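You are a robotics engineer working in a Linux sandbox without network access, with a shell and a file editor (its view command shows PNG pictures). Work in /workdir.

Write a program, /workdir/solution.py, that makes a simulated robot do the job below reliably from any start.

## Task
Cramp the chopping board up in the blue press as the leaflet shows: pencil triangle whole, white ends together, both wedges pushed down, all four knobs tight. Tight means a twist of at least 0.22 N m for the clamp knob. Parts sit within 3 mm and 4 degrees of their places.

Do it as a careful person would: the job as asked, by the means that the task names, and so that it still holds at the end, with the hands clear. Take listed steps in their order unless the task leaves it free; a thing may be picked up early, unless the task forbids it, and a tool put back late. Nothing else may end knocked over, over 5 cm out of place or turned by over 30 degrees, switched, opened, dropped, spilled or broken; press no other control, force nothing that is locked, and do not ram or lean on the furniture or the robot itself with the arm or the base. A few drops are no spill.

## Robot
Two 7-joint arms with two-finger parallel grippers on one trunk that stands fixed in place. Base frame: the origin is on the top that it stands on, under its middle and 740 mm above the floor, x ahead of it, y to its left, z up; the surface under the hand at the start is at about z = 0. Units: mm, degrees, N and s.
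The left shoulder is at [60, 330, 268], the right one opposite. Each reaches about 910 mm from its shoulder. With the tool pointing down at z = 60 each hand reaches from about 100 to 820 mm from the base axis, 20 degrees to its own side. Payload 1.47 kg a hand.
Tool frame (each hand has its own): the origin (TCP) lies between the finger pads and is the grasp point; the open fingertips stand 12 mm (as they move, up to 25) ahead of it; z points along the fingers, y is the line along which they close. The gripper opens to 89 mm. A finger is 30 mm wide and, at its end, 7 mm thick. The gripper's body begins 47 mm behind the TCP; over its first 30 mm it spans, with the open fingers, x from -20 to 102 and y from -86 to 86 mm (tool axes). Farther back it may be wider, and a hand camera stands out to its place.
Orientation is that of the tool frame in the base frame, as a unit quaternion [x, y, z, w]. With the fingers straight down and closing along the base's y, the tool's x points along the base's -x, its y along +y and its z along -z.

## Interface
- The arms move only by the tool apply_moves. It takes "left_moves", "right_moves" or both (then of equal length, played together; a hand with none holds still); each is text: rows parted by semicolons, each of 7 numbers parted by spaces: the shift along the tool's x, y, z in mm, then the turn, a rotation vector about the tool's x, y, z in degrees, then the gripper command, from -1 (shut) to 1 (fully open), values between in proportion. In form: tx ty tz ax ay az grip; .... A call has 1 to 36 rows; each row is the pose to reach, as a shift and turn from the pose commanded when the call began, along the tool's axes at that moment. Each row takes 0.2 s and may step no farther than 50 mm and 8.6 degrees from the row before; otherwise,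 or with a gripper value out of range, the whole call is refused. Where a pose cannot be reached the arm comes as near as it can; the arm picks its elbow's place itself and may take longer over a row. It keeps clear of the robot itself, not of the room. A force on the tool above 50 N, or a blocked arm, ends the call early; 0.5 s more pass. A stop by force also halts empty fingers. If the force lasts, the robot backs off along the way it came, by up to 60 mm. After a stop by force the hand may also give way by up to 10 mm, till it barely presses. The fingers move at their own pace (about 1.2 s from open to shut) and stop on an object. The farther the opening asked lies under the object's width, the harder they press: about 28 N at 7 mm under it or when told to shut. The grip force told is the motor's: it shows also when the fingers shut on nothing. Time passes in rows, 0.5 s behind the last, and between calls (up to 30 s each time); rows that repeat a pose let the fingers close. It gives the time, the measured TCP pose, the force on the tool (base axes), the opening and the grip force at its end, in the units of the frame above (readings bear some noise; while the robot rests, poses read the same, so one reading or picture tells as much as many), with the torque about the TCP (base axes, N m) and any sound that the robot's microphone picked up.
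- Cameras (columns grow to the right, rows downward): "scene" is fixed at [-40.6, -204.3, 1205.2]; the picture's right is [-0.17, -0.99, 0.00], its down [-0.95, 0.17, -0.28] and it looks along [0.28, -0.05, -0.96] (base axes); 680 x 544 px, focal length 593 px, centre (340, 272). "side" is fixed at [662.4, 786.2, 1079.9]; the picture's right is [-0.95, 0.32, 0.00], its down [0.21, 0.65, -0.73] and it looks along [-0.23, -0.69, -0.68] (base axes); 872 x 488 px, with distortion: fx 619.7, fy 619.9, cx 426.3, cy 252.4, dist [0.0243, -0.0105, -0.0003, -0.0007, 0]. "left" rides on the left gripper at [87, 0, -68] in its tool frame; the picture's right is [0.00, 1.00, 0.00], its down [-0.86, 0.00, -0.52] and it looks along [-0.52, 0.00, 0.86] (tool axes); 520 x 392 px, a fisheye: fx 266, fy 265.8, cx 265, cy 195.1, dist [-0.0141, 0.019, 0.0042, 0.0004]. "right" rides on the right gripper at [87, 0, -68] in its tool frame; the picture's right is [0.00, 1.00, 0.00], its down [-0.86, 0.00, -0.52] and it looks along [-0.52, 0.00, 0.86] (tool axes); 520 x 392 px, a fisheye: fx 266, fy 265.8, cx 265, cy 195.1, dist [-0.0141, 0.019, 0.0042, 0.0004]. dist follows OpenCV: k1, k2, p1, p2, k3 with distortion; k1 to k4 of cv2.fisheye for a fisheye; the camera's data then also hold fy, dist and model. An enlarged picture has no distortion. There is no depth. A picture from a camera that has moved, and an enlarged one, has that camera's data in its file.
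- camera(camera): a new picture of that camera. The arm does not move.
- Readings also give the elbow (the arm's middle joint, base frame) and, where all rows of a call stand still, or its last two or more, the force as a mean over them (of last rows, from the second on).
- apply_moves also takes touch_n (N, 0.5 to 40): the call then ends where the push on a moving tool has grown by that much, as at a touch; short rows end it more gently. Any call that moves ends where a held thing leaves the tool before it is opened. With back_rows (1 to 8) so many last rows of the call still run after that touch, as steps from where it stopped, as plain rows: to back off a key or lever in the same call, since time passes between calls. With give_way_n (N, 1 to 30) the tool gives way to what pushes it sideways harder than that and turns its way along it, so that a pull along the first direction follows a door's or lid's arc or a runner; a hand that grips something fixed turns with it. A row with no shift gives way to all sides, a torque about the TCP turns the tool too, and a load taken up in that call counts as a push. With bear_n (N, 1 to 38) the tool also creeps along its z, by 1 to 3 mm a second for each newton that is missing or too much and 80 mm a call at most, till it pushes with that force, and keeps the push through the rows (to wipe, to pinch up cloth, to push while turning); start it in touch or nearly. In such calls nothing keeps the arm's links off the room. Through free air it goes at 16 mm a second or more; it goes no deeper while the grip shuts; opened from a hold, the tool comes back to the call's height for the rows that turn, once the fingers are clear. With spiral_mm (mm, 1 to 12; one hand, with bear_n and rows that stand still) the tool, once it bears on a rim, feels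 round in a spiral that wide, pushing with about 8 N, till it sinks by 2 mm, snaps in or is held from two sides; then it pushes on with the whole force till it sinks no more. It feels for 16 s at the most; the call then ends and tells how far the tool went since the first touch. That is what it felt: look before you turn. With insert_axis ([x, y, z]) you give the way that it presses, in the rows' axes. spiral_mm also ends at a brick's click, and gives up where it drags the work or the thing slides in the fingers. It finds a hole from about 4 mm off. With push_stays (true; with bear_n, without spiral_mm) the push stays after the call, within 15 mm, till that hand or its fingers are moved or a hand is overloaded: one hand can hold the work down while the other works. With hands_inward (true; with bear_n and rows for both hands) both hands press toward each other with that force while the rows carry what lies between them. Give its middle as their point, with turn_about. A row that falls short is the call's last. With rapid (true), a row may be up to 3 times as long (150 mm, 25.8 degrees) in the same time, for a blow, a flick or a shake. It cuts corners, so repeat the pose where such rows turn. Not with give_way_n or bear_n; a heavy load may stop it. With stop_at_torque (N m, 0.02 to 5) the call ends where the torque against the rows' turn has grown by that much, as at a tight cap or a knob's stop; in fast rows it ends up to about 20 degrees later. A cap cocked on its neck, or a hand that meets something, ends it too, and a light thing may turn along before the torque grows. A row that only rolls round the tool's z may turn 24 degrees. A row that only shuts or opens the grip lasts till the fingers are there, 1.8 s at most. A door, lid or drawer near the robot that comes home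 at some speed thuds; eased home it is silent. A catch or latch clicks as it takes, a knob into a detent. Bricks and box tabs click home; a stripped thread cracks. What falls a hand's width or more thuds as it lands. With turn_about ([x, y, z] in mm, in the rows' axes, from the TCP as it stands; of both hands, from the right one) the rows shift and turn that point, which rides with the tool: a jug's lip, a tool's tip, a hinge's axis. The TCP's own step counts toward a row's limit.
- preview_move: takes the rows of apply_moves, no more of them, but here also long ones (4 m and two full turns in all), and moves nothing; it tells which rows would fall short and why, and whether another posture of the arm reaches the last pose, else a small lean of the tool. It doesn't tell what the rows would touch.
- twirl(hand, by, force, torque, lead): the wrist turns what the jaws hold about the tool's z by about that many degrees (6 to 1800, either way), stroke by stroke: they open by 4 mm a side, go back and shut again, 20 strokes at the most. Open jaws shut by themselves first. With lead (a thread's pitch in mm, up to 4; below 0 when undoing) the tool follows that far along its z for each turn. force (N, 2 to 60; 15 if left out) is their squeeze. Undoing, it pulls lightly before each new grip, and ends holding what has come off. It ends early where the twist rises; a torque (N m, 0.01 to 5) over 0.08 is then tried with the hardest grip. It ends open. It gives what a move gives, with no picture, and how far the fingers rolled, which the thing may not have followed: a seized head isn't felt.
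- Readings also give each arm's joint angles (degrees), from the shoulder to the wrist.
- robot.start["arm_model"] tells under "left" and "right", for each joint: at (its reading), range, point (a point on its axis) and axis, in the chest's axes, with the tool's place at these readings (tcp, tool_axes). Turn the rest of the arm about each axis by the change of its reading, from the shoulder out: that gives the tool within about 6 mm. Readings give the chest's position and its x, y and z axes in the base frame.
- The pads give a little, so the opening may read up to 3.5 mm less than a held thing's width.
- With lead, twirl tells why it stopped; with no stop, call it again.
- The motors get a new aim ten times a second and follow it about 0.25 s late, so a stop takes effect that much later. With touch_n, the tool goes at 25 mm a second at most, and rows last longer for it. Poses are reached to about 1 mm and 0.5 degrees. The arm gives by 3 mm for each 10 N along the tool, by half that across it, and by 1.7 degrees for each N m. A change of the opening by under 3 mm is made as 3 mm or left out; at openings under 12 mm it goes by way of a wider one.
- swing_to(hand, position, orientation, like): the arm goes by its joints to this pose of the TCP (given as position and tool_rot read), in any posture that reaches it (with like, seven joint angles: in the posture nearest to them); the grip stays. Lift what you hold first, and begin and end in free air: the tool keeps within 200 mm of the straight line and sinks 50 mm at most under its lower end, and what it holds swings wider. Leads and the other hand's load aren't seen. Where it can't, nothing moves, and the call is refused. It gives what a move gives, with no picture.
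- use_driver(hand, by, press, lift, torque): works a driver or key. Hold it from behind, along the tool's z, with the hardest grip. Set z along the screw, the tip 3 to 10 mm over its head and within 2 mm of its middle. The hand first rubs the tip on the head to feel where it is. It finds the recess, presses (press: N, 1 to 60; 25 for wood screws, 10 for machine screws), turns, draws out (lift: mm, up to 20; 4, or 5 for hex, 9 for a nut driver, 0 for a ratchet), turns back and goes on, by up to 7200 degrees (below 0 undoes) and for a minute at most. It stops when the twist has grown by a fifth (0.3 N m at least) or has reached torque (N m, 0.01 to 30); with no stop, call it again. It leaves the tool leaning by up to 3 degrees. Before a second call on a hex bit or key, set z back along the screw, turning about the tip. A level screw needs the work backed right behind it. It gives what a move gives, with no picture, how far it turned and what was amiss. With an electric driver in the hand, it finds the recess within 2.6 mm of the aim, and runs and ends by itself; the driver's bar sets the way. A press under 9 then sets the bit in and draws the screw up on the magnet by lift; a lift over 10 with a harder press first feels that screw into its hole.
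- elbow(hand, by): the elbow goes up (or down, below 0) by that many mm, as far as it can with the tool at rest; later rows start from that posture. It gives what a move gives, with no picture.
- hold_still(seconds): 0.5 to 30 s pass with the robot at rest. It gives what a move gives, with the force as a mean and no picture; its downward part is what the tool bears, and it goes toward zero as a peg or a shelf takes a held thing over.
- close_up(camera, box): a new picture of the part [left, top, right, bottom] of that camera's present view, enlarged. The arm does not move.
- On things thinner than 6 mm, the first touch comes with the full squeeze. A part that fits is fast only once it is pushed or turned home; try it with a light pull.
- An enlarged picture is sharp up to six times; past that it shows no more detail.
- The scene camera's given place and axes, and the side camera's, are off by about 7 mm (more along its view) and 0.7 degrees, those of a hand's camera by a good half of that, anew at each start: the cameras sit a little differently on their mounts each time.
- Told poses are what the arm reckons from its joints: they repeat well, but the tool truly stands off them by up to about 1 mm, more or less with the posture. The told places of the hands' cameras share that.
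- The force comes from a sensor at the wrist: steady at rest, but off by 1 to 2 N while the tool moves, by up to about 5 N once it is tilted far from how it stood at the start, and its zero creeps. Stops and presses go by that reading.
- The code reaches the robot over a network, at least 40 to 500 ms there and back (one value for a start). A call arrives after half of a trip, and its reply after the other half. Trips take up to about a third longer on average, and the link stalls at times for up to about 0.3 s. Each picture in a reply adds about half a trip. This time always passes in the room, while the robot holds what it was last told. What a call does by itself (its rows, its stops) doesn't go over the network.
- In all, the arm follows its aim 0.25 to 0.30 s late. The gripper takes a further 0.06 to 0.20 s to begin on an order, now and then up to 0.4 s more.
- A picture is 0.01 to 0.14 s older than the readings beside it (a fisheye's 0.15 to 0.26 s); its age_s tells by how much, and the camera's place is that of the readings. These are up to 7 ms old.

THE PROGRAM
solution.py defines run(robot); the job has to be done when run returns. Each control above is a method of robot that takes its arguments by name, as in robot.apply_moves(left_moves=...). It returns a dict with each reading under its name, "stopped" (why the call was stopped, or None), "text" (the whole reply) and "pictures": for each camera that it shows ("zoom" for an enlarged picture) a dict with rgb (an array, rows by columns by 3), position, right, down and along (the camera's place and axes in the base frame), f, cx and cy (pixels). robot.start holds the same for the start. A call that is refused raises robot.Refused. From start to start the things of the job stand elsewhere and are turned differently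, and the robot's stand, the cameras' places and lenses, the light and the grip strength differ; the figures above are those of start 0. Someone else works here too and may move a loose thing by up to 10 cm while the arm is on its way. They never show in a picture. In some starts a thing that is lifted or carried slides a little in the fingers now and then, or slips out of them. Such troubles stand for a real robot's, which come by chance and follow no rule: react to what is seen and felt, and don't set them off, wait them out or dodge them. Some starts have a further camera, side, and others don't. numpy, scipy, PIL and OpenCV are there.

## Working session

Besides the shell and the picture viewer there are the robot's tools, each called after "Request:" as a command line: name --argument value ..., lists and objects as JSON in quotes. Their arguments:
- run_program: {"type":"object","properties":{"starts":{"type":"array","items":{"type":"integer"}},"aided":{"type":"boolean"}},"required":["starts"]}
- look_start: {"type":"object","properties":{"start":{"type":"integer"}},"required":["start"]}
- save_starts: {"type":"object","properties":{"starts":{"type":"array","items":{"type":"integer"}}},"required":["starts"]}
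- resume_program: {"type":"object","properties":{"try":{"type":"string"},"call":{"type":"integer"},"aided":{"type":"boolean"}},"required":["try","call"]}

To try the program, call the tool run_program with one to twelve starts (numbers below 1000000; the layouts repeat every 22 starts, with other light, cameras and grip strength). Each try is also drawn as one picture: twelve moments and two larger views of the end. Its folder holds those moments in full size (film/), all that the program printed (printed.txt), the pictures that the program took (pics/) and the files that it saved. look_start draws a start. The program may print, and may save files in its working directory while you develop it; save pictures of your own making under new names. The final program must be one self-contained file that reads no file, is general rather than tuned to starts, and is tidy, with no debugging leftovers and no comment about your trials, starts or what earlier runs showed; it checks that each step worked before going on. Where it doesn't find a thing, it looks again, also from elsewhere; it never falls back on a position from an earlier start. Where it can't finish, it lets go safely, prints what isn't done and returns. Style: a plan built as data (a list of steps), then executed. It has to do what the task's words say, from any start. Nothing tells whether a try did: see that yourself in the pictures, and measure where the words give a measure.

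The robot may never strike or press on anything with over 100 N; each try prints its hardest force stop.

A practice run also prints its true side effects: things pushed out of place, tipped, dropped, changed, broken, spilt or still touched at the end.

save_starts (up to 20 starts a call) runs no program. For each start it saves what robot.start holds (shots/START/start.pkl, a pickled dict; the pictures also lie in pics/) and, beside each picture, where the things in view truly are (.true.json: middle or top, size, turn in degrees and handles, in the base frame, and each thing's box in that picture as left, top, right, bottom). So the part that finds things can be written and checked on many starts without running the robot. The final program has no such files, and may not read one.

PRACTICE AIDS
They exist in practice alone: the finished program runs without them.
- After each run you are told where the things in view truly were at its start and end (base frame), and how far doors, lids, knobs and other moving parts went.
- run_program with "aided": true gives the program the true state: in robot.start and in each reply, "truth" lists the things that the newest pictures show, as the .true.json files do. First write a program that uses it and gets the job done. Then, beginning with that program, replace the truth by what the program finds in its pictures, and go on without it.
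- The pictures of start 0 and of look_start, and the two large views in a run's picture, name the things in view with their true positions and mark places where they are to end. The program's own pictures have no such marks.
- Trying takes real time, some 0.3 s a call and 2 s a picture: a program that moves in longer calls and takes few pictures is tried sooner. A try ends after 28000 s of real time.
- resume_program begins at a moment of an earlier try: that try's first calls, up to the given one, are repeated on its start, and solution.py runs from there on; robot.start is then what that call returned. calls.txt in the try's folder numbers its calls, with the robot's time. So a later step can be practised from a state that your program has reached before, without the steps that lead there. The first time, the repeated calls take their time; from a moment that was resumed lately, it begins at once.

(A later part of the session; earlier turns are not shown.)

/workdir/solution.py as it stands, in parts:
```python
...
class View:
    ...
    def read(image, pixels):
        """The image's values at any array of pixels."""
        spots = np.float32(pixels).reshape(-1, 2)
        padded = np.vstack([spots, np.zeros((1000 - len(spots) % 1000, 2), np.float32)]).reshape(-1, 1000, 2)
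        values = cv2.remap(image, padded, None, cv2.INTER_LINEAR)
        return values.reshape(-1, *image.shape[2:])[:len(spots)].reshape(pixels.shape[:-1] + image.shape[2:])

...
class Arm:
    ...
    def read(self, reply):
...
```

Request:
run_program --starts '[64,65,45,48,49,50,53,54,59,60,61,62]'

```text
start 64: the program ran to its end; ended at 1661 s after 822 calls; force stops 0; side effects: none; picture: runs/042_start64/film.png
truly, at the start (base frame, mm): marked stave middle [372.0, -576.0, 10.0], turned -100.0 degrees; marked stave middle [293.0, -41.0, 10.0], turned 84.0 degrees; marked stave middle [255.0, -496.0, 10.0], turned -92.0 degrees; marked stave middle [197.0, 184.0, 10.0], turned -99.0 degrees; marked stave middle [297.0, -683.0, 10.0], turned -87.0 degrees; marked stave middle [205.0, 34.0, 10.0], turned -92.0 degrees; green packing strip middle [475.0, -133.0, 9.0], turned -5.0 degrees; clamping bar middle [427.0, 297.0, 11.0], turned 175.0 degrees; red wedge middle [615.0, 16.0, 30.0], turned 100.0 degrees; green packing strip middle [525.0, -276.0, 9.0], turned 1.0 degrees; clamping bar middle [467.0, -772.0, 11.0], turned -3.0 degrees; red wedge middle [561.0, 47.0, 30.0], turned -146.0 degrees; clamp knob middle [482.0, -449.0, 15.0], turned 64.0 degrees; clamp knob middle [591.0, -518.0, 15.0], turned 133.0 degrees; clamp knob middle [595.0, -648.0, 15.0], turned -66.0 degrees; clamp knob middle [488.0, 123.0, 15.0], turned 108.0 degrees
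truly, at the end (base frame, mm): marked stave middle [316.0, -161.0, 40.0], turned -90.0 degrees; marked stave middle [316.0, -200.0, 40.0], turned -90.0 degrees; marked stave middle [316.0, -241.0, 40.0], turned -90.0 degrees; marked stave middle [316.0, -283.0, 40.0], turned -90.0 degrees; marked stave middle [316.0, -324.0, 40.0], turned -90.0 degrees; marked stave middle [315.0, -363.0, 40.0], turned -90.0 degrees; green packing strip middle [316.0, -136.0, 39.0], turned -90.0 degrees; clamping bar middle [240.0, -271.0, 61.0], turned 90.0 degrees; red wedge middle [280.0, -406.0, 51.0], turned -90.0 degrees; green packing strip middle [315.0, -391.0, 39.0], turned -90.0 degrees; clamping bar middle [391.0, -271.0, 61.0], turned -90.0 degrees; red wedge middle [349.0, -406.0, 50.0], turned 90.0 degrees; clamp knob middle [390.0, -98.0, 87.0], turned -106.0 degrees; clamp knob middle [390.0, -442.0, 87.0], turned -146.0 degrees; clamp knob middle [240.0, -442.0, 87.0], turned 21.0 degrees; clamp knob middle [240.0, -98.0, 87.0], turned -100.0 degrees
The board is cramped up.

start 65: the program ran to its end; ended at 1805 s after 828 calls; force stops 0; side effects: none; picture: runs/042_start65/film.png
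truly, at the start (base frame, mm): marked stave middle [541.0, -470.0, 10.0], turned -3.0 degrees; marked stave middle [287.0, -9.0, 10.0], turned 89.0 degrees; marked stave middle [406.0, -661.0, 10.0], turned 92.0 degrees; marked stave middle [307.0, 117.0, 10.0], turned -91.0 degrees; marked stave middle [258.0, -553.0, 10.0], turned 77.0 degrees; marked stave middle [315.0, 55.0, 10.0], turned -90.0 degrees; green packing strip middle [494.0, -154.0, 9.0], turned -18.0 degrees; clamping bar middle [343.0, 230.0, 11.0], turned 169.0 degrees; red wedge middle [614.0, 84.0, 30.0], turned -100.0 degrees; green packing strip middle [460.0, -404.0, 9.0], turned 7.0 degrees; clamping bar middle [410.0, -720.0, 11.0], turned 1.0 degrees; red wedge middle [559.0, 88.0, 30.0], turned -57.0 degrees; clamp knob middle [418.0, -836.0, 15.0], turned -75.0 degrees; clamp knob middle [622.0, -574.0, 15.0], turned -107.0 degrees; clamp knob middle [323.0, -850.0, 15.0], turned -82.0 degrees; clamp knob middle [565.0, 30.0, 15.0], turned -118.0 degrees
truly, at the end (base frame, mm): marked stave middle [316.0, -161.0, 40.0], turned -90.0 degrees; marked stave middle [316.0, -200.0, 40.0], turned -90.0 degrees; marked stave middle [315.0, -241.0, 40.0], turned -90.0 degrees; marked stave middle [315.0, -283.0, 40.0], turned -90.0 degrees; marked stave middle [316.0, -324.0, 40.0], turned -90.0 degrees; marked stave middle [315.0, -363.0, 40.0], turned -90.0 degrees; green packing strip middle [315.0, -136.0, 39.0], turned -90.0 degrees; clamping bar middle [241.0, -271.0, 61.0], turned -90.0 degrees; red wedge middle [281.0, -406.0, 51.0], turned 90.0 degrees; green packing strip middle [317.0, -392.0, 39.0], turned 90.0 degrees; clamping bar middle [391.0, -270.0, 61.0], turned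 -90.0 degrees; red wedge middle [350.0, -407.0, 51.0], turned 90.0 degrees; clamp knob middle [240.0, -442.0, 87.0], turned 60.0 degrees; clamp knob middle [390.0, -442.0, 87.0], turned -18.0 degrees; clamp knob middle [390.0, -98.0, 87.0], turned 136.0 degrees; clamp knob middle [240.0, -98.0, 87.0], turned 43.0 degrees
The board is cramped up.

start 45: the program ran to its end; ended at 1813 s after 828 calls; force stops 0; side effects: none; picture: runs/042_start45/film.png
truly, at the start (base frame, mm): marked stave middle [266.0, -558.0, 10.0], turned -94.0 degrees; marked stave middle [330.0, -10.0, 10.0], turned 91.0 degrees; marked stave middle [226.0, -489.0, 10.0], turned -88.0 degrees; marked stave middle [266.0, 171.0, 10.0], turned -102.0 degrees; marked stave middle [380.0, -655.0, 10.0], turned 89.0 degrees; marked stave middle [333.0, 56.0, 10.0], turned -89.0 degrees; green packing strip middle [544.0, -194.0, 9.0], turned -2.0 degrees; clamping bar middle [325.0, 257.0, 11.0], turned 179.0 degrees; red wedge middle [517.0, 106.0, 30.0], turned 141.0 degrees; green packing strip middle [485.0, -391.0, 9.0], turned 10.0 degrees; clamping bar middle [293.0, -727.0, 11.0], turned 3.0 degrees; red wedge middle [544.0, 179.0, 30.0], turned 38.0 degrees; clamp knob middle [523.0, -777.0, 15.0], turned -95.0 degrees; clamp knob middle [616.0, -583.0, 15.0], turned -25.0 degrees; clamp knob middle [485.0, -550.0, 15.0], turned -138.0 degrees; clamp knob middle [666.0, -21.0, 15.0], turned 62.0 degrees
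truly, at the end (base frame, mm): marked stave middle [315.0, -161.0, 40.0], turned -90.0 degrees; marked stave middle [316.0, -200.0, 40.0], turned -90.0 degrees; marked stave middle [316.0, -241.0, 40.0], turned -90.0 degrees; marked stave middle [316.0, -283.0, 40.0], turned -90.0 degrees; marked stave middle [315.0, -324.0, 40.0], turned -90.0 degrees; marked stave middle [315.0, -363.0, 40.0], turned -90.0 degrees; green packing strip middle [314.0, -392.0, 39.0], turned -90.0 degrees; clamping bar middle [240.0, -270.0, 61.0], turned -90.0 degrees; red wedge middle [348.0, -406.0, 51.0], turned 90.0 degrees; green packing strip middle [316.0, -136.0, 39.0], turned 90.0 degrees; clamping bar middle [391.0, -271.0, 61.0], turned -90.0 degrees; red wedge middle [280.0, -406.0, 50.0], turned -90.0 degrees; clamp knob middle [240.0, -98.0, 87.0], turned 141.0 degrees; clamp knob middle [390.0, -442.0, 87.0], turned 65.0 degrees; clamp knob middle [390.0, -98.0, 87.0], turned 71.0 degrees; clamp knob middle [240.0, -442.0, 87.0], turned 94.0 degrees
The board is cramped up.

start 48: the program ran to its end; ended at 1958 s after 811 calls; force stops 0; side effects: none; picture: runs/042_start48/film.png
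truly, at the start (base frame, mm): marked stave middle [292.0, -600.0, 10.0], turned -89.0 degrees; marked stave middle [285.0, -15.0, 10.0], turned 92.0 degrees; marked stave middle [212.0, -501.0, 10.0], turned -114.0 degrees; marked stave middle [326.0, 122.0, 10.0], turned -88.0 degrees; marked stave middle [167.0, -683.0, 10.0], turned 75.0 degrees; marked stave middle [315.0, 55.0, 10.0], turned -90.0 degrees; green packing strip middle [484.0, -132.0, 9.0], turned -168.0 degrees; clamping bar middle [426.0, 194.0, 11.0], turned 2.0 degrees; red wedge middle [318.0, 274.0, 30.0], turned 82.0 degrees; green packing strip middle [492.0, -388.0, 9.0], turned 8.0 degrees; clamping bar middle [425.0, -790.0, 11.0], turned -4.0 degrees; red wedge middle [646.0, 55.0, 30.0], turned 132.0 degrees; clamp knob middle [450.0, -549.0, 15.0], turned -35.0 degrees; clamp knob middle [513.0, -715.0, 15.0], turned 146.0 degrees; clamp knob middle [337.0, -671.0, 15.0], turned 96.0 degrees; clamp knob middle [514.0, 105.0, 15.0], turned -89.0 degrees
truly, at the end (base frame, mm): marked stave middle [316.0, -161.0, 40.0], turned -90.0 degrees; marked stave middle [316.0, -200.0, 40.0], turned -90.0 degrees; marked stave middle [316.0, -241.0, 40.0], turned -90.0 degrees; marked stave middle [316.0, -283.0, 40.0], turned -90.0 degrees; marked stave middle [316.0, -324.0, 40.0], turned -90.0 degrees; marked stave middle [315.0, -363.0, 40.0], turned -90.0 degrees; green packing strip middle [316.0, -392.0, 39.0], turned 90.0 degrees; clamping bar middle [241.0, -269.0, 61.0], turned -90.0 degrees; red wedge middle [349.0, -406.0, 51.0], turned -90.0 degrees; green packing strip middle [316.0, -136.0, 39.0], turned 90.0 degrees; clamping bar middle [391.0, -270.0, 61.0], turned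 -90.0 degrees; red wedge middle [281.0, -406.0, 50.0], turned -90.0 degrees; clamp knob middle [390.0, -442.0, 87.0], turned 53.0 degrees; clamp knob middle [240.0, -98.0, 87.0], turned 14.0 degrees; clamp knob middle [390.0, -98.0, 87.0], turned -50.0 degrees; clamp knob middle [240.0, -442.0, 87.0], turned -78.0 degrees
The board is cramped up.

start 49: the program ran to its end; ended at 1846 s after 872 calls; force stops 0; side effects: none; picture: runs/042_start49/film.png
truly, at the start (base frame, mm): marked stave middle [390.0, -599.0, 10.0], turned -95.0 degrees; marked stave middle [286.0, -16.0, 10.0], turned 94.0 degrees; marked stave middle [316.0, -523.0, 10.0], turned -90.0 degrees; marked stave middle [195.0, 136.0, 10.0], turned -98.0 degrees; marked stave middle [287.0, -671.0, 10.0], turned 95.0 degrees; marked stave middle [315.0, 55.0, 10.0], turned -90.0 degrees; green packing strip middle [478.0, -170.0, 9.0], turned 1.0 degrees; clamping bar middle [390.0, 250.0, 11.0], turned -177.0 degrees; red wedge middle [512.0, 128.0, 30.0], turned -23.0 degrees; green packing strip middle [396.0, -485.0, 9.0], turned 90.0 degrees; clamping bar middle [470.0, -753.0, 11.0], turned -4.0 degrees; red wedge middle [539.0, 43.0, 30.0], turned 151.0 degrees; clamp knob middle [529.0, -314.0, 15.0], turned -12.0 degrees; clamp knob middle [450.0, -420.0, 15.0], turned -152.0 degrees; clamp knob middle [561.0, -564.0, 15.0], turned 56.0 degrees; clamp knob middle [672.0, 75.0, 15.0], turned -97.0 degrees
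truly, at the end (base frame, mm): marked stave middle [316.0, -161.0, 40.0], turned -90.0 degrees; marked stave middle [315.0, -200.0, 40.0], turned -90.0 degrees; marked stave middle [315.0, -241.0, 40.0], turned -90.0 degrees; marked stave middle [316.0, -283.0, 40.0], turned -90.0 degrees; marked stave middle [315.0, -324.0, 40.0], turned -90.0 degrees; marked stave middle [316.0, -363.0, 40.0], turned -90.0 degrees; green packing strip middle [315.0, -391.0, 39.0], turned -90.0 degrees; clamping bar middle [240.0, -270.0, 61.0], turned 90.0 degrees; red wedge middle [280.0, -406.0, 52.0], turned -90.0 degrees; green packing strip middle [315.0, -136.0, 39.0], turned 90.0 degrees; clamping bar middle [391.0, -270.0, 61.0], turned -90.0 degrees; red wedge middle [348.0, -406.0, 51.0], turned -90.0 degrees; clamp knob middle [390.0, -442.0, 87.0], turned 94.0 degrees; clamp knob middle [390.0, -98.0, 87.0], turned 37.0 degrees; clamp knob middle [240.0, -98.0, 87.0], turned -85.0 degrees; clamp knob middle [240.0, -442.0, 87.0], turned -136.0 degrees
The board is cramped up.

start 50: the program ran to its end; ended at 1667 s after 853 calls; force stops 0; side effects: none; picture: runs/042_start50/film.png
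truly, at the start (base frame, mm): marked stave middle [222.0, -603.0, 10.0], turned -100.0 degrees; marked stave middle [244.0, -16.0, 10.0], turned 92.0 degrees; marked stave middle [314.0, -528.0, 10.0], turned -92.0 degrees; marked stave middle [241.0, 129.0, 10.0], turned -88.0 degrees; marked stave middle [351.0, -832.0, 10.0], turned 106.0 degrees; marked stave middle [326.0, 55.0, 10.0], turned -86.0 degrees; green packing strip middle [515.0, -137.0, 9.0], turned 9.0 degrees; clamping bar middle [363.0, 192.0, 11.0], turned -2.0 degrees; red wedge middle [553.0, 105.0, 30.0], turned -88.0 degrees; green packing strip middle [518.0, -393.0, 9.0], turned -1.0 degrees; clamping bar middle [366.0, -731.0, 11.0], turned 0.0 degrees; red wedge middle [633.0, 63.0, 30.0], turned 59.0 degrees; clamp knob middle [573.0, -559.0, 15.0], turned -101.0 degrees; clamp knob middle [395.0, -676.0, 15.0], turned 72.0 degrees; clamp knob middle [502.0, -547.0, 15.0], turned -130.0 degrees; clamp knob middle [504.0, 269.0, 15.0], turned 11.0 degrees
truly, at the end (base frame, mm): marked stave middle [316.0, -161.0, 40.0], turned -90.0 degrees; marked stave middle [315.0, -200.0, 40.0], turned -90.0 degrees; marked stave middle [316.0, -241.0, 40.0], turned -90.0 degrees; marked stave middle [316.0, -283.0, 40.0], turned -90.0 degrees; marked stave middle [315.0, -324.0, 40.0], turned -90.0 degrees; marked stave middle [316.0, -363.0, 40.0], turned -90.0 degrees; green packing strip middle [315.0, -391.0, 39.0], turned -90.0 degrees; clamping bar middle [241.0, -270.0, 61.0], turned -90.0 degrees; red wedge middle [350.0, -406.0, 51.0], turned 90.0 degrees; green packing strip middle [316.0, -136.0, 39.0], turned 90.0 degrees; clamping bar middle [390.0, -270.0, 61.0], turned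 -90.0 degrees; red wedge middle [281.0, -406.0, 51.0], turned -90.0 degrees; clamp knob middle [240.0, -98.0, 87.0], turned 116.0 degrees; clamp knob middle [390.0, -98.0, 87.0], turned -64.0 degrees; clamp knob middle [390.0, -442.0, 87.0], turned -51.0 degrees; clamp knob middle [240.0, -442.0, 87.0], turned -13.0 degrees
the fingers did not close on the knob as they should
The board is cramped up.

start 53: the program ran to its end; ended at 1919 s after 875 calls; force stops 0; side effects: none; picture: runs/042_start53/film.png
truly, at the start (base frame, mm): marked stave middle [307.0, -590.0, 10.0], turned -95.0 degrees; marked stave middle [315.0, -25.0, 10.0], turned 82.0 degrees; marked stave middle [279.0, -506.0, 10.0], turned -101.0 degrees; marked stave middle [211.0, 125.0, 10.0], turned -91.0 degrees; marked stave middle [223.0, -668.0, 10.0], turned 95.0 degrees; marked stave middle [315.0, 55.0, 10.0], turned -90.0 degrees; green packing strip middle [473.0, -141.0, 9.0], turned -3.0 degrees; clamping bar middle [360.0, 192.0, 11.0], turned -2.0 degrees; red wedge middle [378.0, 285.0, 30.0], turned 106.0 degrees; green packing strip middle [465.0, -446.0, 9.0], turned 3.0 degrees; clamping bar middle [275.0, -754.0, 11.0], turned -175.0 degrees; red wedge middle [325.0, 249.0, 30.0], turned -94.0 degrees; clamp knob middle [585.0, -479.0, 15.0], turned -142.0 degrees; clamp knob middle [529.0, -579.0, 15.0], turned 39.0 degrees; clamp knob middle [542.0, -753.0, 15.0], turned 98.0 degrees; clamp knob middle [550.0, 133.0, 15.0], turned 110.0 degrees
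truly, at the end (base frame, mm): marked stave middle [315.0, -161.0, 40.0], turned -90.0 degrees; marked stave middle [315.0, -200.0, 40.0], turned -90.0 degrees; marked stave middle [315.0, -241.0, 40.0], turned -90.0 degrees; marked stave middle [315.0, -283.0, 40.0], turned -90.0 degrees; marked stave middle [316.0, -324.0, 40.0], turned -90.0 degrees; marked stave middle [316.0, -363.0, 40.0], turned -90.0 degrees; green packing strip middle [315.0, -392.0, 39.0], turned -90.0 degrees; clamping bar middle [241.0, -270.0, 61.0], turned -90.0 degrees; red wedge middle [281.0, -406.0, 51.0], turned -90.0 degrees; green packing strip middle [316.0, -136.0, 39.0], turned 90.0 degrees; clamping bar middle [391.0, -270.0, 61.0], turned 90.0 degrees; red wedge middle [349.0, -406.0, 51.0], turned 90.0 degrees; clamp knob middle [390.0, -442.0, 87.0], turned -67.0 degrees; clamp knob middle [390.0, -98.0, 87.0], turned -112.0 degrees; clamp knob middle [240.0, -98.0, 87.0], turned -26.0 degrees; clamp knob middle [240.0, -442.0, 87.0], turned 105.0 degrees
the stave 3 met something above the rails
The board is cramped up.

start 54: the program ran to its end; ended at 1966 s after 923 calls; force stops 0; side effects: none; picture: runs/042_start54/film.png
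truly, at the start (base frame, mm): marked stave middle [211.0, -597.0, 10.0], turned -81.0 degrees; marked stave middle [297.0, -31.0, 10.0], turned 103.0 degrees; marked stave middle [331.0, -513.0, 10.0], turned 93.0 degrees; marked stave middle [264.0, 150.0, 10.0], turned -74.0 degrees; marked stave middle [292.0, -673.0, 10.0], turned 86.0 degrees; marked stave middle [296.0, 54.0, 10.0], turned -90.0 degrees; green packing strip middle [508.0, -174.0, 9.0], turned -175.0 degrees; clamping bar middle [449.0, 293.0, 11.0], turned 175.0 degrees; red wedge middle [492.0, 175.0, 30.0], turned -48.0 degrees; green packing strip middle [489.0, -489.0, 9.0], turned -4.0 degrees; clamping bar middle [290.0, -759.0, 11.0], turned 7.0 degrees; red wedge middle [602.0, 59.0, 30.0], turned 68.0 degrees; clamp knob middle [498.0, -347.0, 15.0], turned 156.0 degrees; clamp knob middle [408.0, -582.0, 15.0], turned 79.0 degrees; clamp knob middle [532.0, -650.0, 15.0], turned -10.0 degrees; clamp knob middle [415.0, 222.0, 15.0], turned 64.0 degrees
truly, at the end (base frame, mm): marked stave middle [316.0, -161.0, 40.0], turned -90.0 degrees; marked stave middle [315.0, -200.0, 40.0], turned -90.0 degrees; marked stave middle [316.0, -241.0, 40.0], turned -90.0 degrees; marked stave middle [315.0, -283.0, 40.0], turned -90.0 degrees; marked stave middle [316.0, -324.0, 40.0], turned -90.0 degrees; marked stave middle [316.0, -363.0, 40.0], turned -90.0 degrees; green packing strip middle [315.0, -392.0, 39.0], turned 90.0 degrees; clamping bar middle [240.0, -270.0, 61.0], turned 90.0 degrees; red wedge middle [348.0, -406.0, 51.0], turned 90.0 degrees; green packing strip middle [316.0, -136.0, 39.0], turned 90.0 degrees; clamping bar middle [390.0, -270.0, 61.0], turned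 -90.0 degrees; red wedge middle [281.0, -406.0, 51.0], turned -90.0 degrees; clamp knob middle [390.0, -442.0, 87.0], turned -145.0 degrees; clamp knob middle [390.0, -98.0, 87.0], turned -63.0 degrees; clamp knob middle [240.0, -98.0, 87.0], turned -150.0 degrees; clamp knob middle [240.0, -442.0, 87.0], turned 58.0 degrees
the stave 2 slipped out of the fingers
the stave 3 slipped out of the fingers
the bar slipped out of the fingers
the bar slipped out of the fingers
The board is cramped up.

start 59: the program ran to its end; ended at 1756 s after 811 calls; force stops 0; side effects: none; picture: runs/042_start59/film.png
truly, at the start (base frame, mm): marked stave middle [334.0, -538.0, 10.0], turned -92.0 degrees; marked stave middle [303.0, 19.0, 10.0], turned 79.0 degrees; marked stave middle [346.0, -456.0, 10.0], turned -99.0 degrees; marked stave middle [298.0, 198.0, 10.0], turned -106.0 degrees; marked stave middle [231.0, -597.0, 10.0], turned -90.0 degrees; marked stave middle [325.0, 108.0, 10.0], turned -90.0 degrees; green packing strip middle [493.0, -236.0, 9.0], turned -1.0 degrees; clamping bar middle [409.0, 283.0, 11.0], turned 180.0 degrees; red wedge middle [541.0, 22.0, 30.0], turned 155.0 degrees; green packing strip middle [542.0, -323.0, 9.0], turned 6.0 degrees; clamping bar middle [212.0, -688.0, 11.0], turned -168.0 degrees; red wedge middle [538.0, -153.0, 30.0], turned 174.0 degrees; clamp knob middle [573.0, -494.0, 15.0], turned -128.0 degrees; clamp knob middle [485.0, -596.0, 15.0], turned -100.0 degrees; clamp knob middle [395.0, -796.0, 15.0], turned -47.0 degrees; clamp knob middle [589.0, 121.0, 15.0], turned -36.0 degrees
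truly, at the end (base frame, mm): marked stave middle [315.0, -111.0, 40.0], turned -90.0 degrees; marked stave middle [315.0, -150.0, 40.0], turned -90.0 degrees; marked stave middle [316.0, -191.0, 40.0], turned -90.0 degrees; marked stave middle [316.0, -232.0, 40.0], turned -90.0 degrees; marked stave middle [316.0, -273.0, 40.0], turned -90.0 degrees; marked stave middle [316.0, -312.0, 40.0], turned -90.0 degrees; green packing strip middle [316.0, -86.0, 39.0], turned -90.0 degrees; clamping bar middle [240.0, -220.0, 61.0], turned 90.0 degrees; red wedge middle [281.0, -356.0, 50.0], turned -90.0 degrees; green packing strip middle [315.0, -341.0, 39.0], turned 90.0 degrees; clamping bar middle [390.0, -220.0, 61.0], turned 90.0 degrees; red wedge middle [348.0, -357.0, 51.0], turned 90.0 degrees; clamp knob middle [390.0, -392.0, 87.0], turned -50.0 degrees; clamp knob middle [390.0, -48.0, 87.0], turned 111.0 degrees; clamp knob middle [240.0, -48.0, 87.0], turned -155.0 degrees; clamp knob middle [240.0, -392.0, 87.0], turned -68.0 degrees
The board is cramped up.

start 60: the program ran to its end; ended at 1798 s after 847 calls; force stops 0; side effects: none; picture: runs/042_start60/film.png
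truly, at the start (base frame, mm): marked stave middle [568.0, -582.0, 10.0], turned 86.0 degrees; marked stave middle [230.0, 20.0, 10.0], turned 94.0 degrees; marked stave middle [225.0, -481.0, 10.0], turned -89.0 degrees; marked stave middle [380.0, 200.0, 10.0], turned -103.0 degrees; marked stave middle [309.0, -614.0, 10.0], turned 86.0 degrees; marked stave middle [312.0, 107.0, 10.0], turned -93.0 degrees; green packing strip middle [477.0, -85.0, 9.0], turned 4.0 degrees; clamping bar middle [543.0, 296.0, 11.0], turned -2.0 degrees; red wedge middle [612.0, 35.0, 30.0], turned 69.0 degrees; green packing strip middle [481.0, -340.0, 9.0], turned 167.0 degrees; clamping bar middle [388.0, -680.0, 11.0], turned 0.0 degrees; red wedge middle [522.0, -178.0, 30.0], turned -171.0 degrees; clamp knob middle [394.0, -477.0, 15.0], turned 139.0 degrees; clamp knob middle [281.0, -781.0, 15.0], turned -78.0 degrees; clamp knob middle [583.0, -512.0, 15.0], turned 153.0 degrees; clamp knob middle [590.0, 161.0, 15.0], turned -122.0 degrees
truly, at the end (base frame, mm): marked stave middle [316.0, -111.0, 40.0], turned -90.0 degrees; marked stave middle [316.0, -150.0, 40.0], turned -90.0 degrees; marked stave middle [316.0, -191.0, 40.0], turned -90.0 degrees; marked stave middle [315.0, -233.0, 40.0], turned -90.0 degrees; marked stave middle [316.0, -274.0, 40.0], turned -90.0 degrees; marked stave middle [316.0, -313.0, 40.0], turned -90.0 degrees; green packing strip middle [316.0, -342.0, 39.0], turned -90.0 degrees; clamping bar middle [241.0, -221.0, 61.0], turned -90.0 degrees; red wedge middle [280.0, -356.0, 50.0], turned -90.0 degrees; green packing strip middle [316.0, -86.0, 39.0], turned 90.0 degrees; clamping bar middle [390.0, -221.0, 61.0], turned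 -90.0 degrees; red wedge middle [349.0, -357.0, 51.0], turned 90.0 degrees; clamp knob middle [390.0, -48.0, 87.0], turned 6.0 degrees; clamp knob middle [390.0, -392.0, 87.0], turned 32.0 degrees; clamp knob middle [240.0, -48.0, 87.0], turned 172.0 degrees; clamp knob middle [240.0, -392.0, 87.0], turned 165.0 degrees
The board is cramped up.

start 61: the program ran to its end; ended at 1832 s after 837 calls; force stops 0; side effects: none; picture: runs/042_start61/film.png
truly, at the start (base frame, mm): marked stave middle [299.0, -593.0, 10.0], turned -89.0 degrees; marked stave middle [323.0, -39.0, 10.0], turned 90.0 degrees; marked stave middle [305.0, -522.0, 10.0], turned -86.0 degrees; marked stave middle [283.0, 131.0, 10.0], turned -91.0 degrees; marked stave middle [323.0, -662.0, 10.0], turned 92.0 degrees; marked stave middle [312.0, 29.0, 10.0], turned -90.0 degrees; green packing strip middle [473.0, -224.0, 9.0], turned 0.0 degrees; clamping bar middle [399.0, 187.0, 11.0], turned 0.0 degrees; red wedge middle [290.0, 309.0, 30.0], turned -132.0 degrees; green packing strip middle [548.0, -214.0, 9.0], turned -177.0 degrees; clamping bar middle [380.0, -744.0, 11.0], turned -177.0 degrees; red wedge middle [533.0, -77.0, 30.0], turned 68.0 degrees; clamp knob middle [568.0, -650.0, 15.0], turned 85.0 degrees; clamp knob middle [532.0, -477.0, 15.0], turned -136.0 degrees; clamp knob middle [491.0, -664.0, 15.0], turned -48.0 degrees; clamp knob middle [498.0, 131.0, 15.0], turned -110.0 degrees
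truly, at the end (base frame, mm): marked stave middle [316.0, -161.0, 40.0], turned -90.0 degrees; marked stave middle [316.0, -200.0, 40.0], turned -90.0 degrees; marked stave middle [316.0, -241.0, 40.0], turned -90.0 degrees; marked stave middle [315.0, -283.0, 40.0], turned -90.0 degrees; marked stave middle [316.0, -324.0, 40.0], turned -90.0 degrees; marked stave middle [316.0, -363.0, 40.0], turned -90.0 degrees; green packing strip middle [316.0, -136.0, 39.0], turned -90.0 degrees; clamping bar middle [241.0, -269.0, 61.0], turned -90.0 degrees; red wedge middle [282.0, -406.0, 51.0], turned 90.0 degrees; green packing strip middle [314.0, -391.0, 39.0], turned 90.0 degrees; clamping bar middle [391.0, -270.0, 61.0], turned 90.0 degrees; red wedge middle [350.0, -406.0, 52.0], turned -90.0 degrees; clamp knob middle [240.0, -98.0, 87.0], turned -54.0 degrees; clamp knob middle [390.0, -98.0, 87.0], turned 54.0 degrees; clamp knob middle [390.0, -442.0, 87.0], turned 58.0 degrees; clamp knob middle [240.0, -442.0, 87.0], turned -124.0 degrees
The board is cramped up.

start 62: the program ran to its end; ended at 1874 s after 886 calls; force stops 0; side effects: none; picture: runs/042_start62/film.png
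truly, at the start (base frame, mm): marked stave middle [330.0, -595.0, 10.0], turned -90.0 degrees; marked stave middle [218.0, -21.0, 10.0], turned 84.0 degrees; marked stave middle [261.0, -528.0, 10.0], turned -82.0 degrees; marked stave middle [328.0, 134.0, 10.0], turned -94.0 degrees; marked stave middle [286.0, -670.0, 10.0], turned 83.0 degrees; marked stave middle [312.0, 57.0, 10.0], turned -86.0 degrees; green packing strip middle [475.0, -190.0, 9.0], turned -7.0 degrees; clamping bar middle [420.0, 277.0, 11.0], turned 26.0 degrees; red wedge middle [601.0, 18.0, 30.0], turned -74.0 degrees; green packing strip middle [541.0, -493.0, 9.0], turned 179.0 degrees; clamping bar middle [540.0, -743.0, 11.0], turned -178.0 degrees; red wedge middle [482.0, 146.0, 30.0], turned 83.0 degrees; clamp knob middle [663.0, -582.0, 15.0], turned -112.0 degrees; clamp knob middle [470.0, -362.0, 15.0], turned -35.0 degrees; clamp knob middle [449.0, -686.0, 15.0], turned -80.0 degrees; clamp knob middle [587.0, 132.0, 15.0], turned -91.0 degrees
truly, at the end (base frame, mm): marked stave middle [315.0, -161.0, 40.0], turned -90.0 degrees; marked stave middle [316.0, -200.0, 40.0], turned -90.0 degrees; marked stave middle [315.0, -241.0, 40.0], turned -90.0 degrees; marked stave middle [316.0, -283.0, 40.0], turned -90.0 degrees; marked stave middle [316.0, -324.0, 40.0], turned -90.0 degrees; marked stave middle [316.0, -363.0, 40.0], turned -90.0 degrees; green packing strip middle [317.0, -136.0, 39.0], turned -90.0 degrees; clamping bar middle [241.0, -270.0, 61.0], turned -90.0 degrees; red wedge middle [281.0, -407.0, 52.0], turned 90.0 degrees; green packing strip middle [317.0, -391.0, 39.0], turned -90.0 degrees; clamping bar middle [391.0, -269.0, 61.0],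 turned 90.0 degrees; red wedge middle [349.0, -406.0, 50.0], turned -90.0 degrees; clamp knob middle [240.0, -98.0, 87.0], turned 93.0 degrees; clamp knob middle [390.0, -98.0, 87.0], turned 145.0 degrees; clamp knob middle [390.0, -442.0, 87.0], turned 19.0 degrees; clamp knob middle [240.0, -442.0, 87.0], turned -100.0 degrees
the strip slipped out of the fingers
the fingers did not close on the stave 6 as they should
The board is cramped up.
```

```bash
cd /workdir; md5sum solution.py runs/042_start64/solution.py; python3 - <<'E'
import glob
from PIL import Image, ImageDraw
ds=sorted(glob.glob('runs/042_start*')); sheet=Image.new('RGB',(4*400,3*440))
for k,d in enumerate(ds):
    im=Image.open(sorted(glob.glob(d+'/film/*.png'))[-1]).convert('RGB')
    im=im.crop((250,140,380,283)).resize((400,440),Image.LANCZOS)
    ImageDraw.Draw(im).text((5,5),d.split('_')[1],fill='yellow'); sheet.paste(im,(k%4*400,k//4*440))
sheet.save('v/ends042.png')
E
```

```text
18dc6f742863f471c9b790755b751493  solution.py
18dc6f742863f471c9b790755b751493  runs/042_start64/solution.py
```

View /workdir/v/ends042.png

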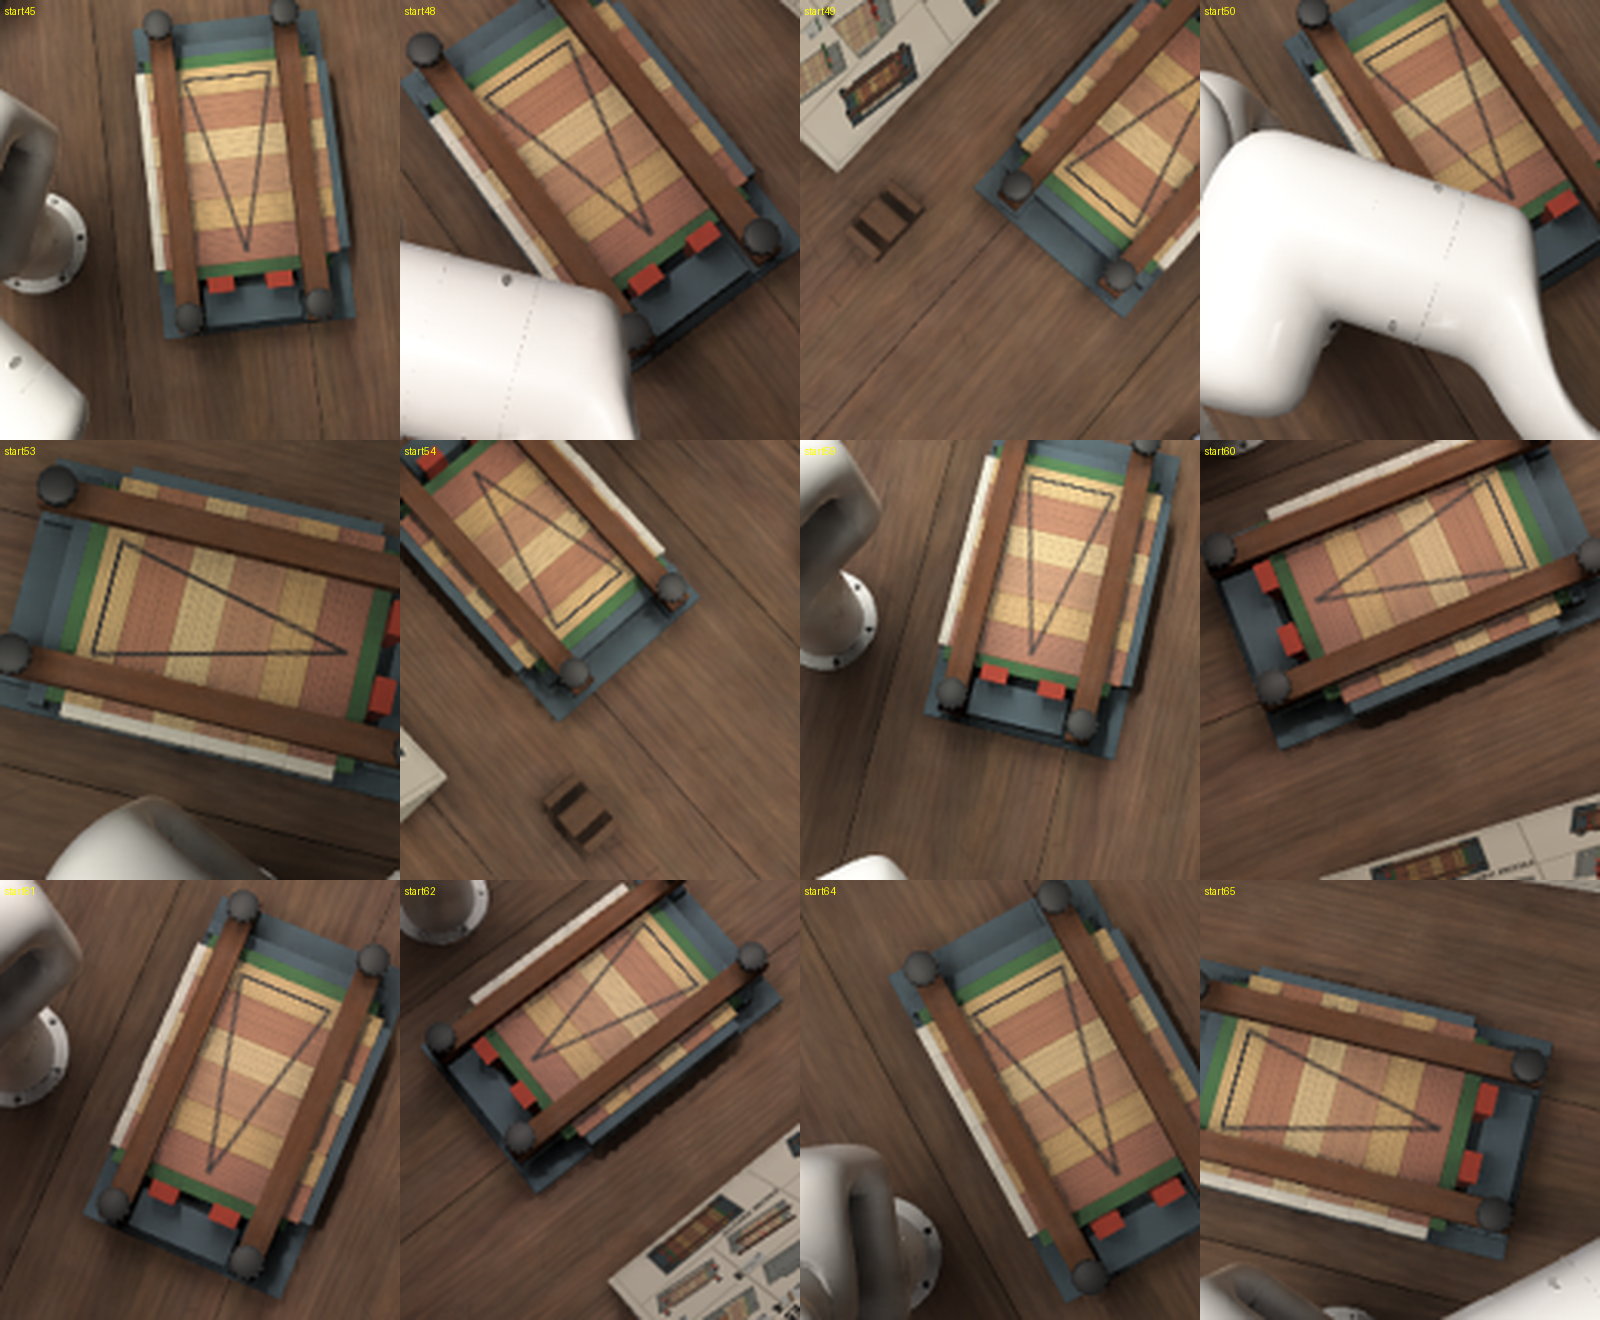

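```bash
cd /workdir && md5sum solution.py && wc -l solution.py && python3 -c "import ast;ast.parse(open('solution.py').read());print('parses')" && grep -nE "open\(|pickle|imread|imwrite|truth|np\.load|np\.save" solution.py | head
```

```text
18dc6f742863f471c9b790755b751493  solution.py
1999 solution.py
parses
```

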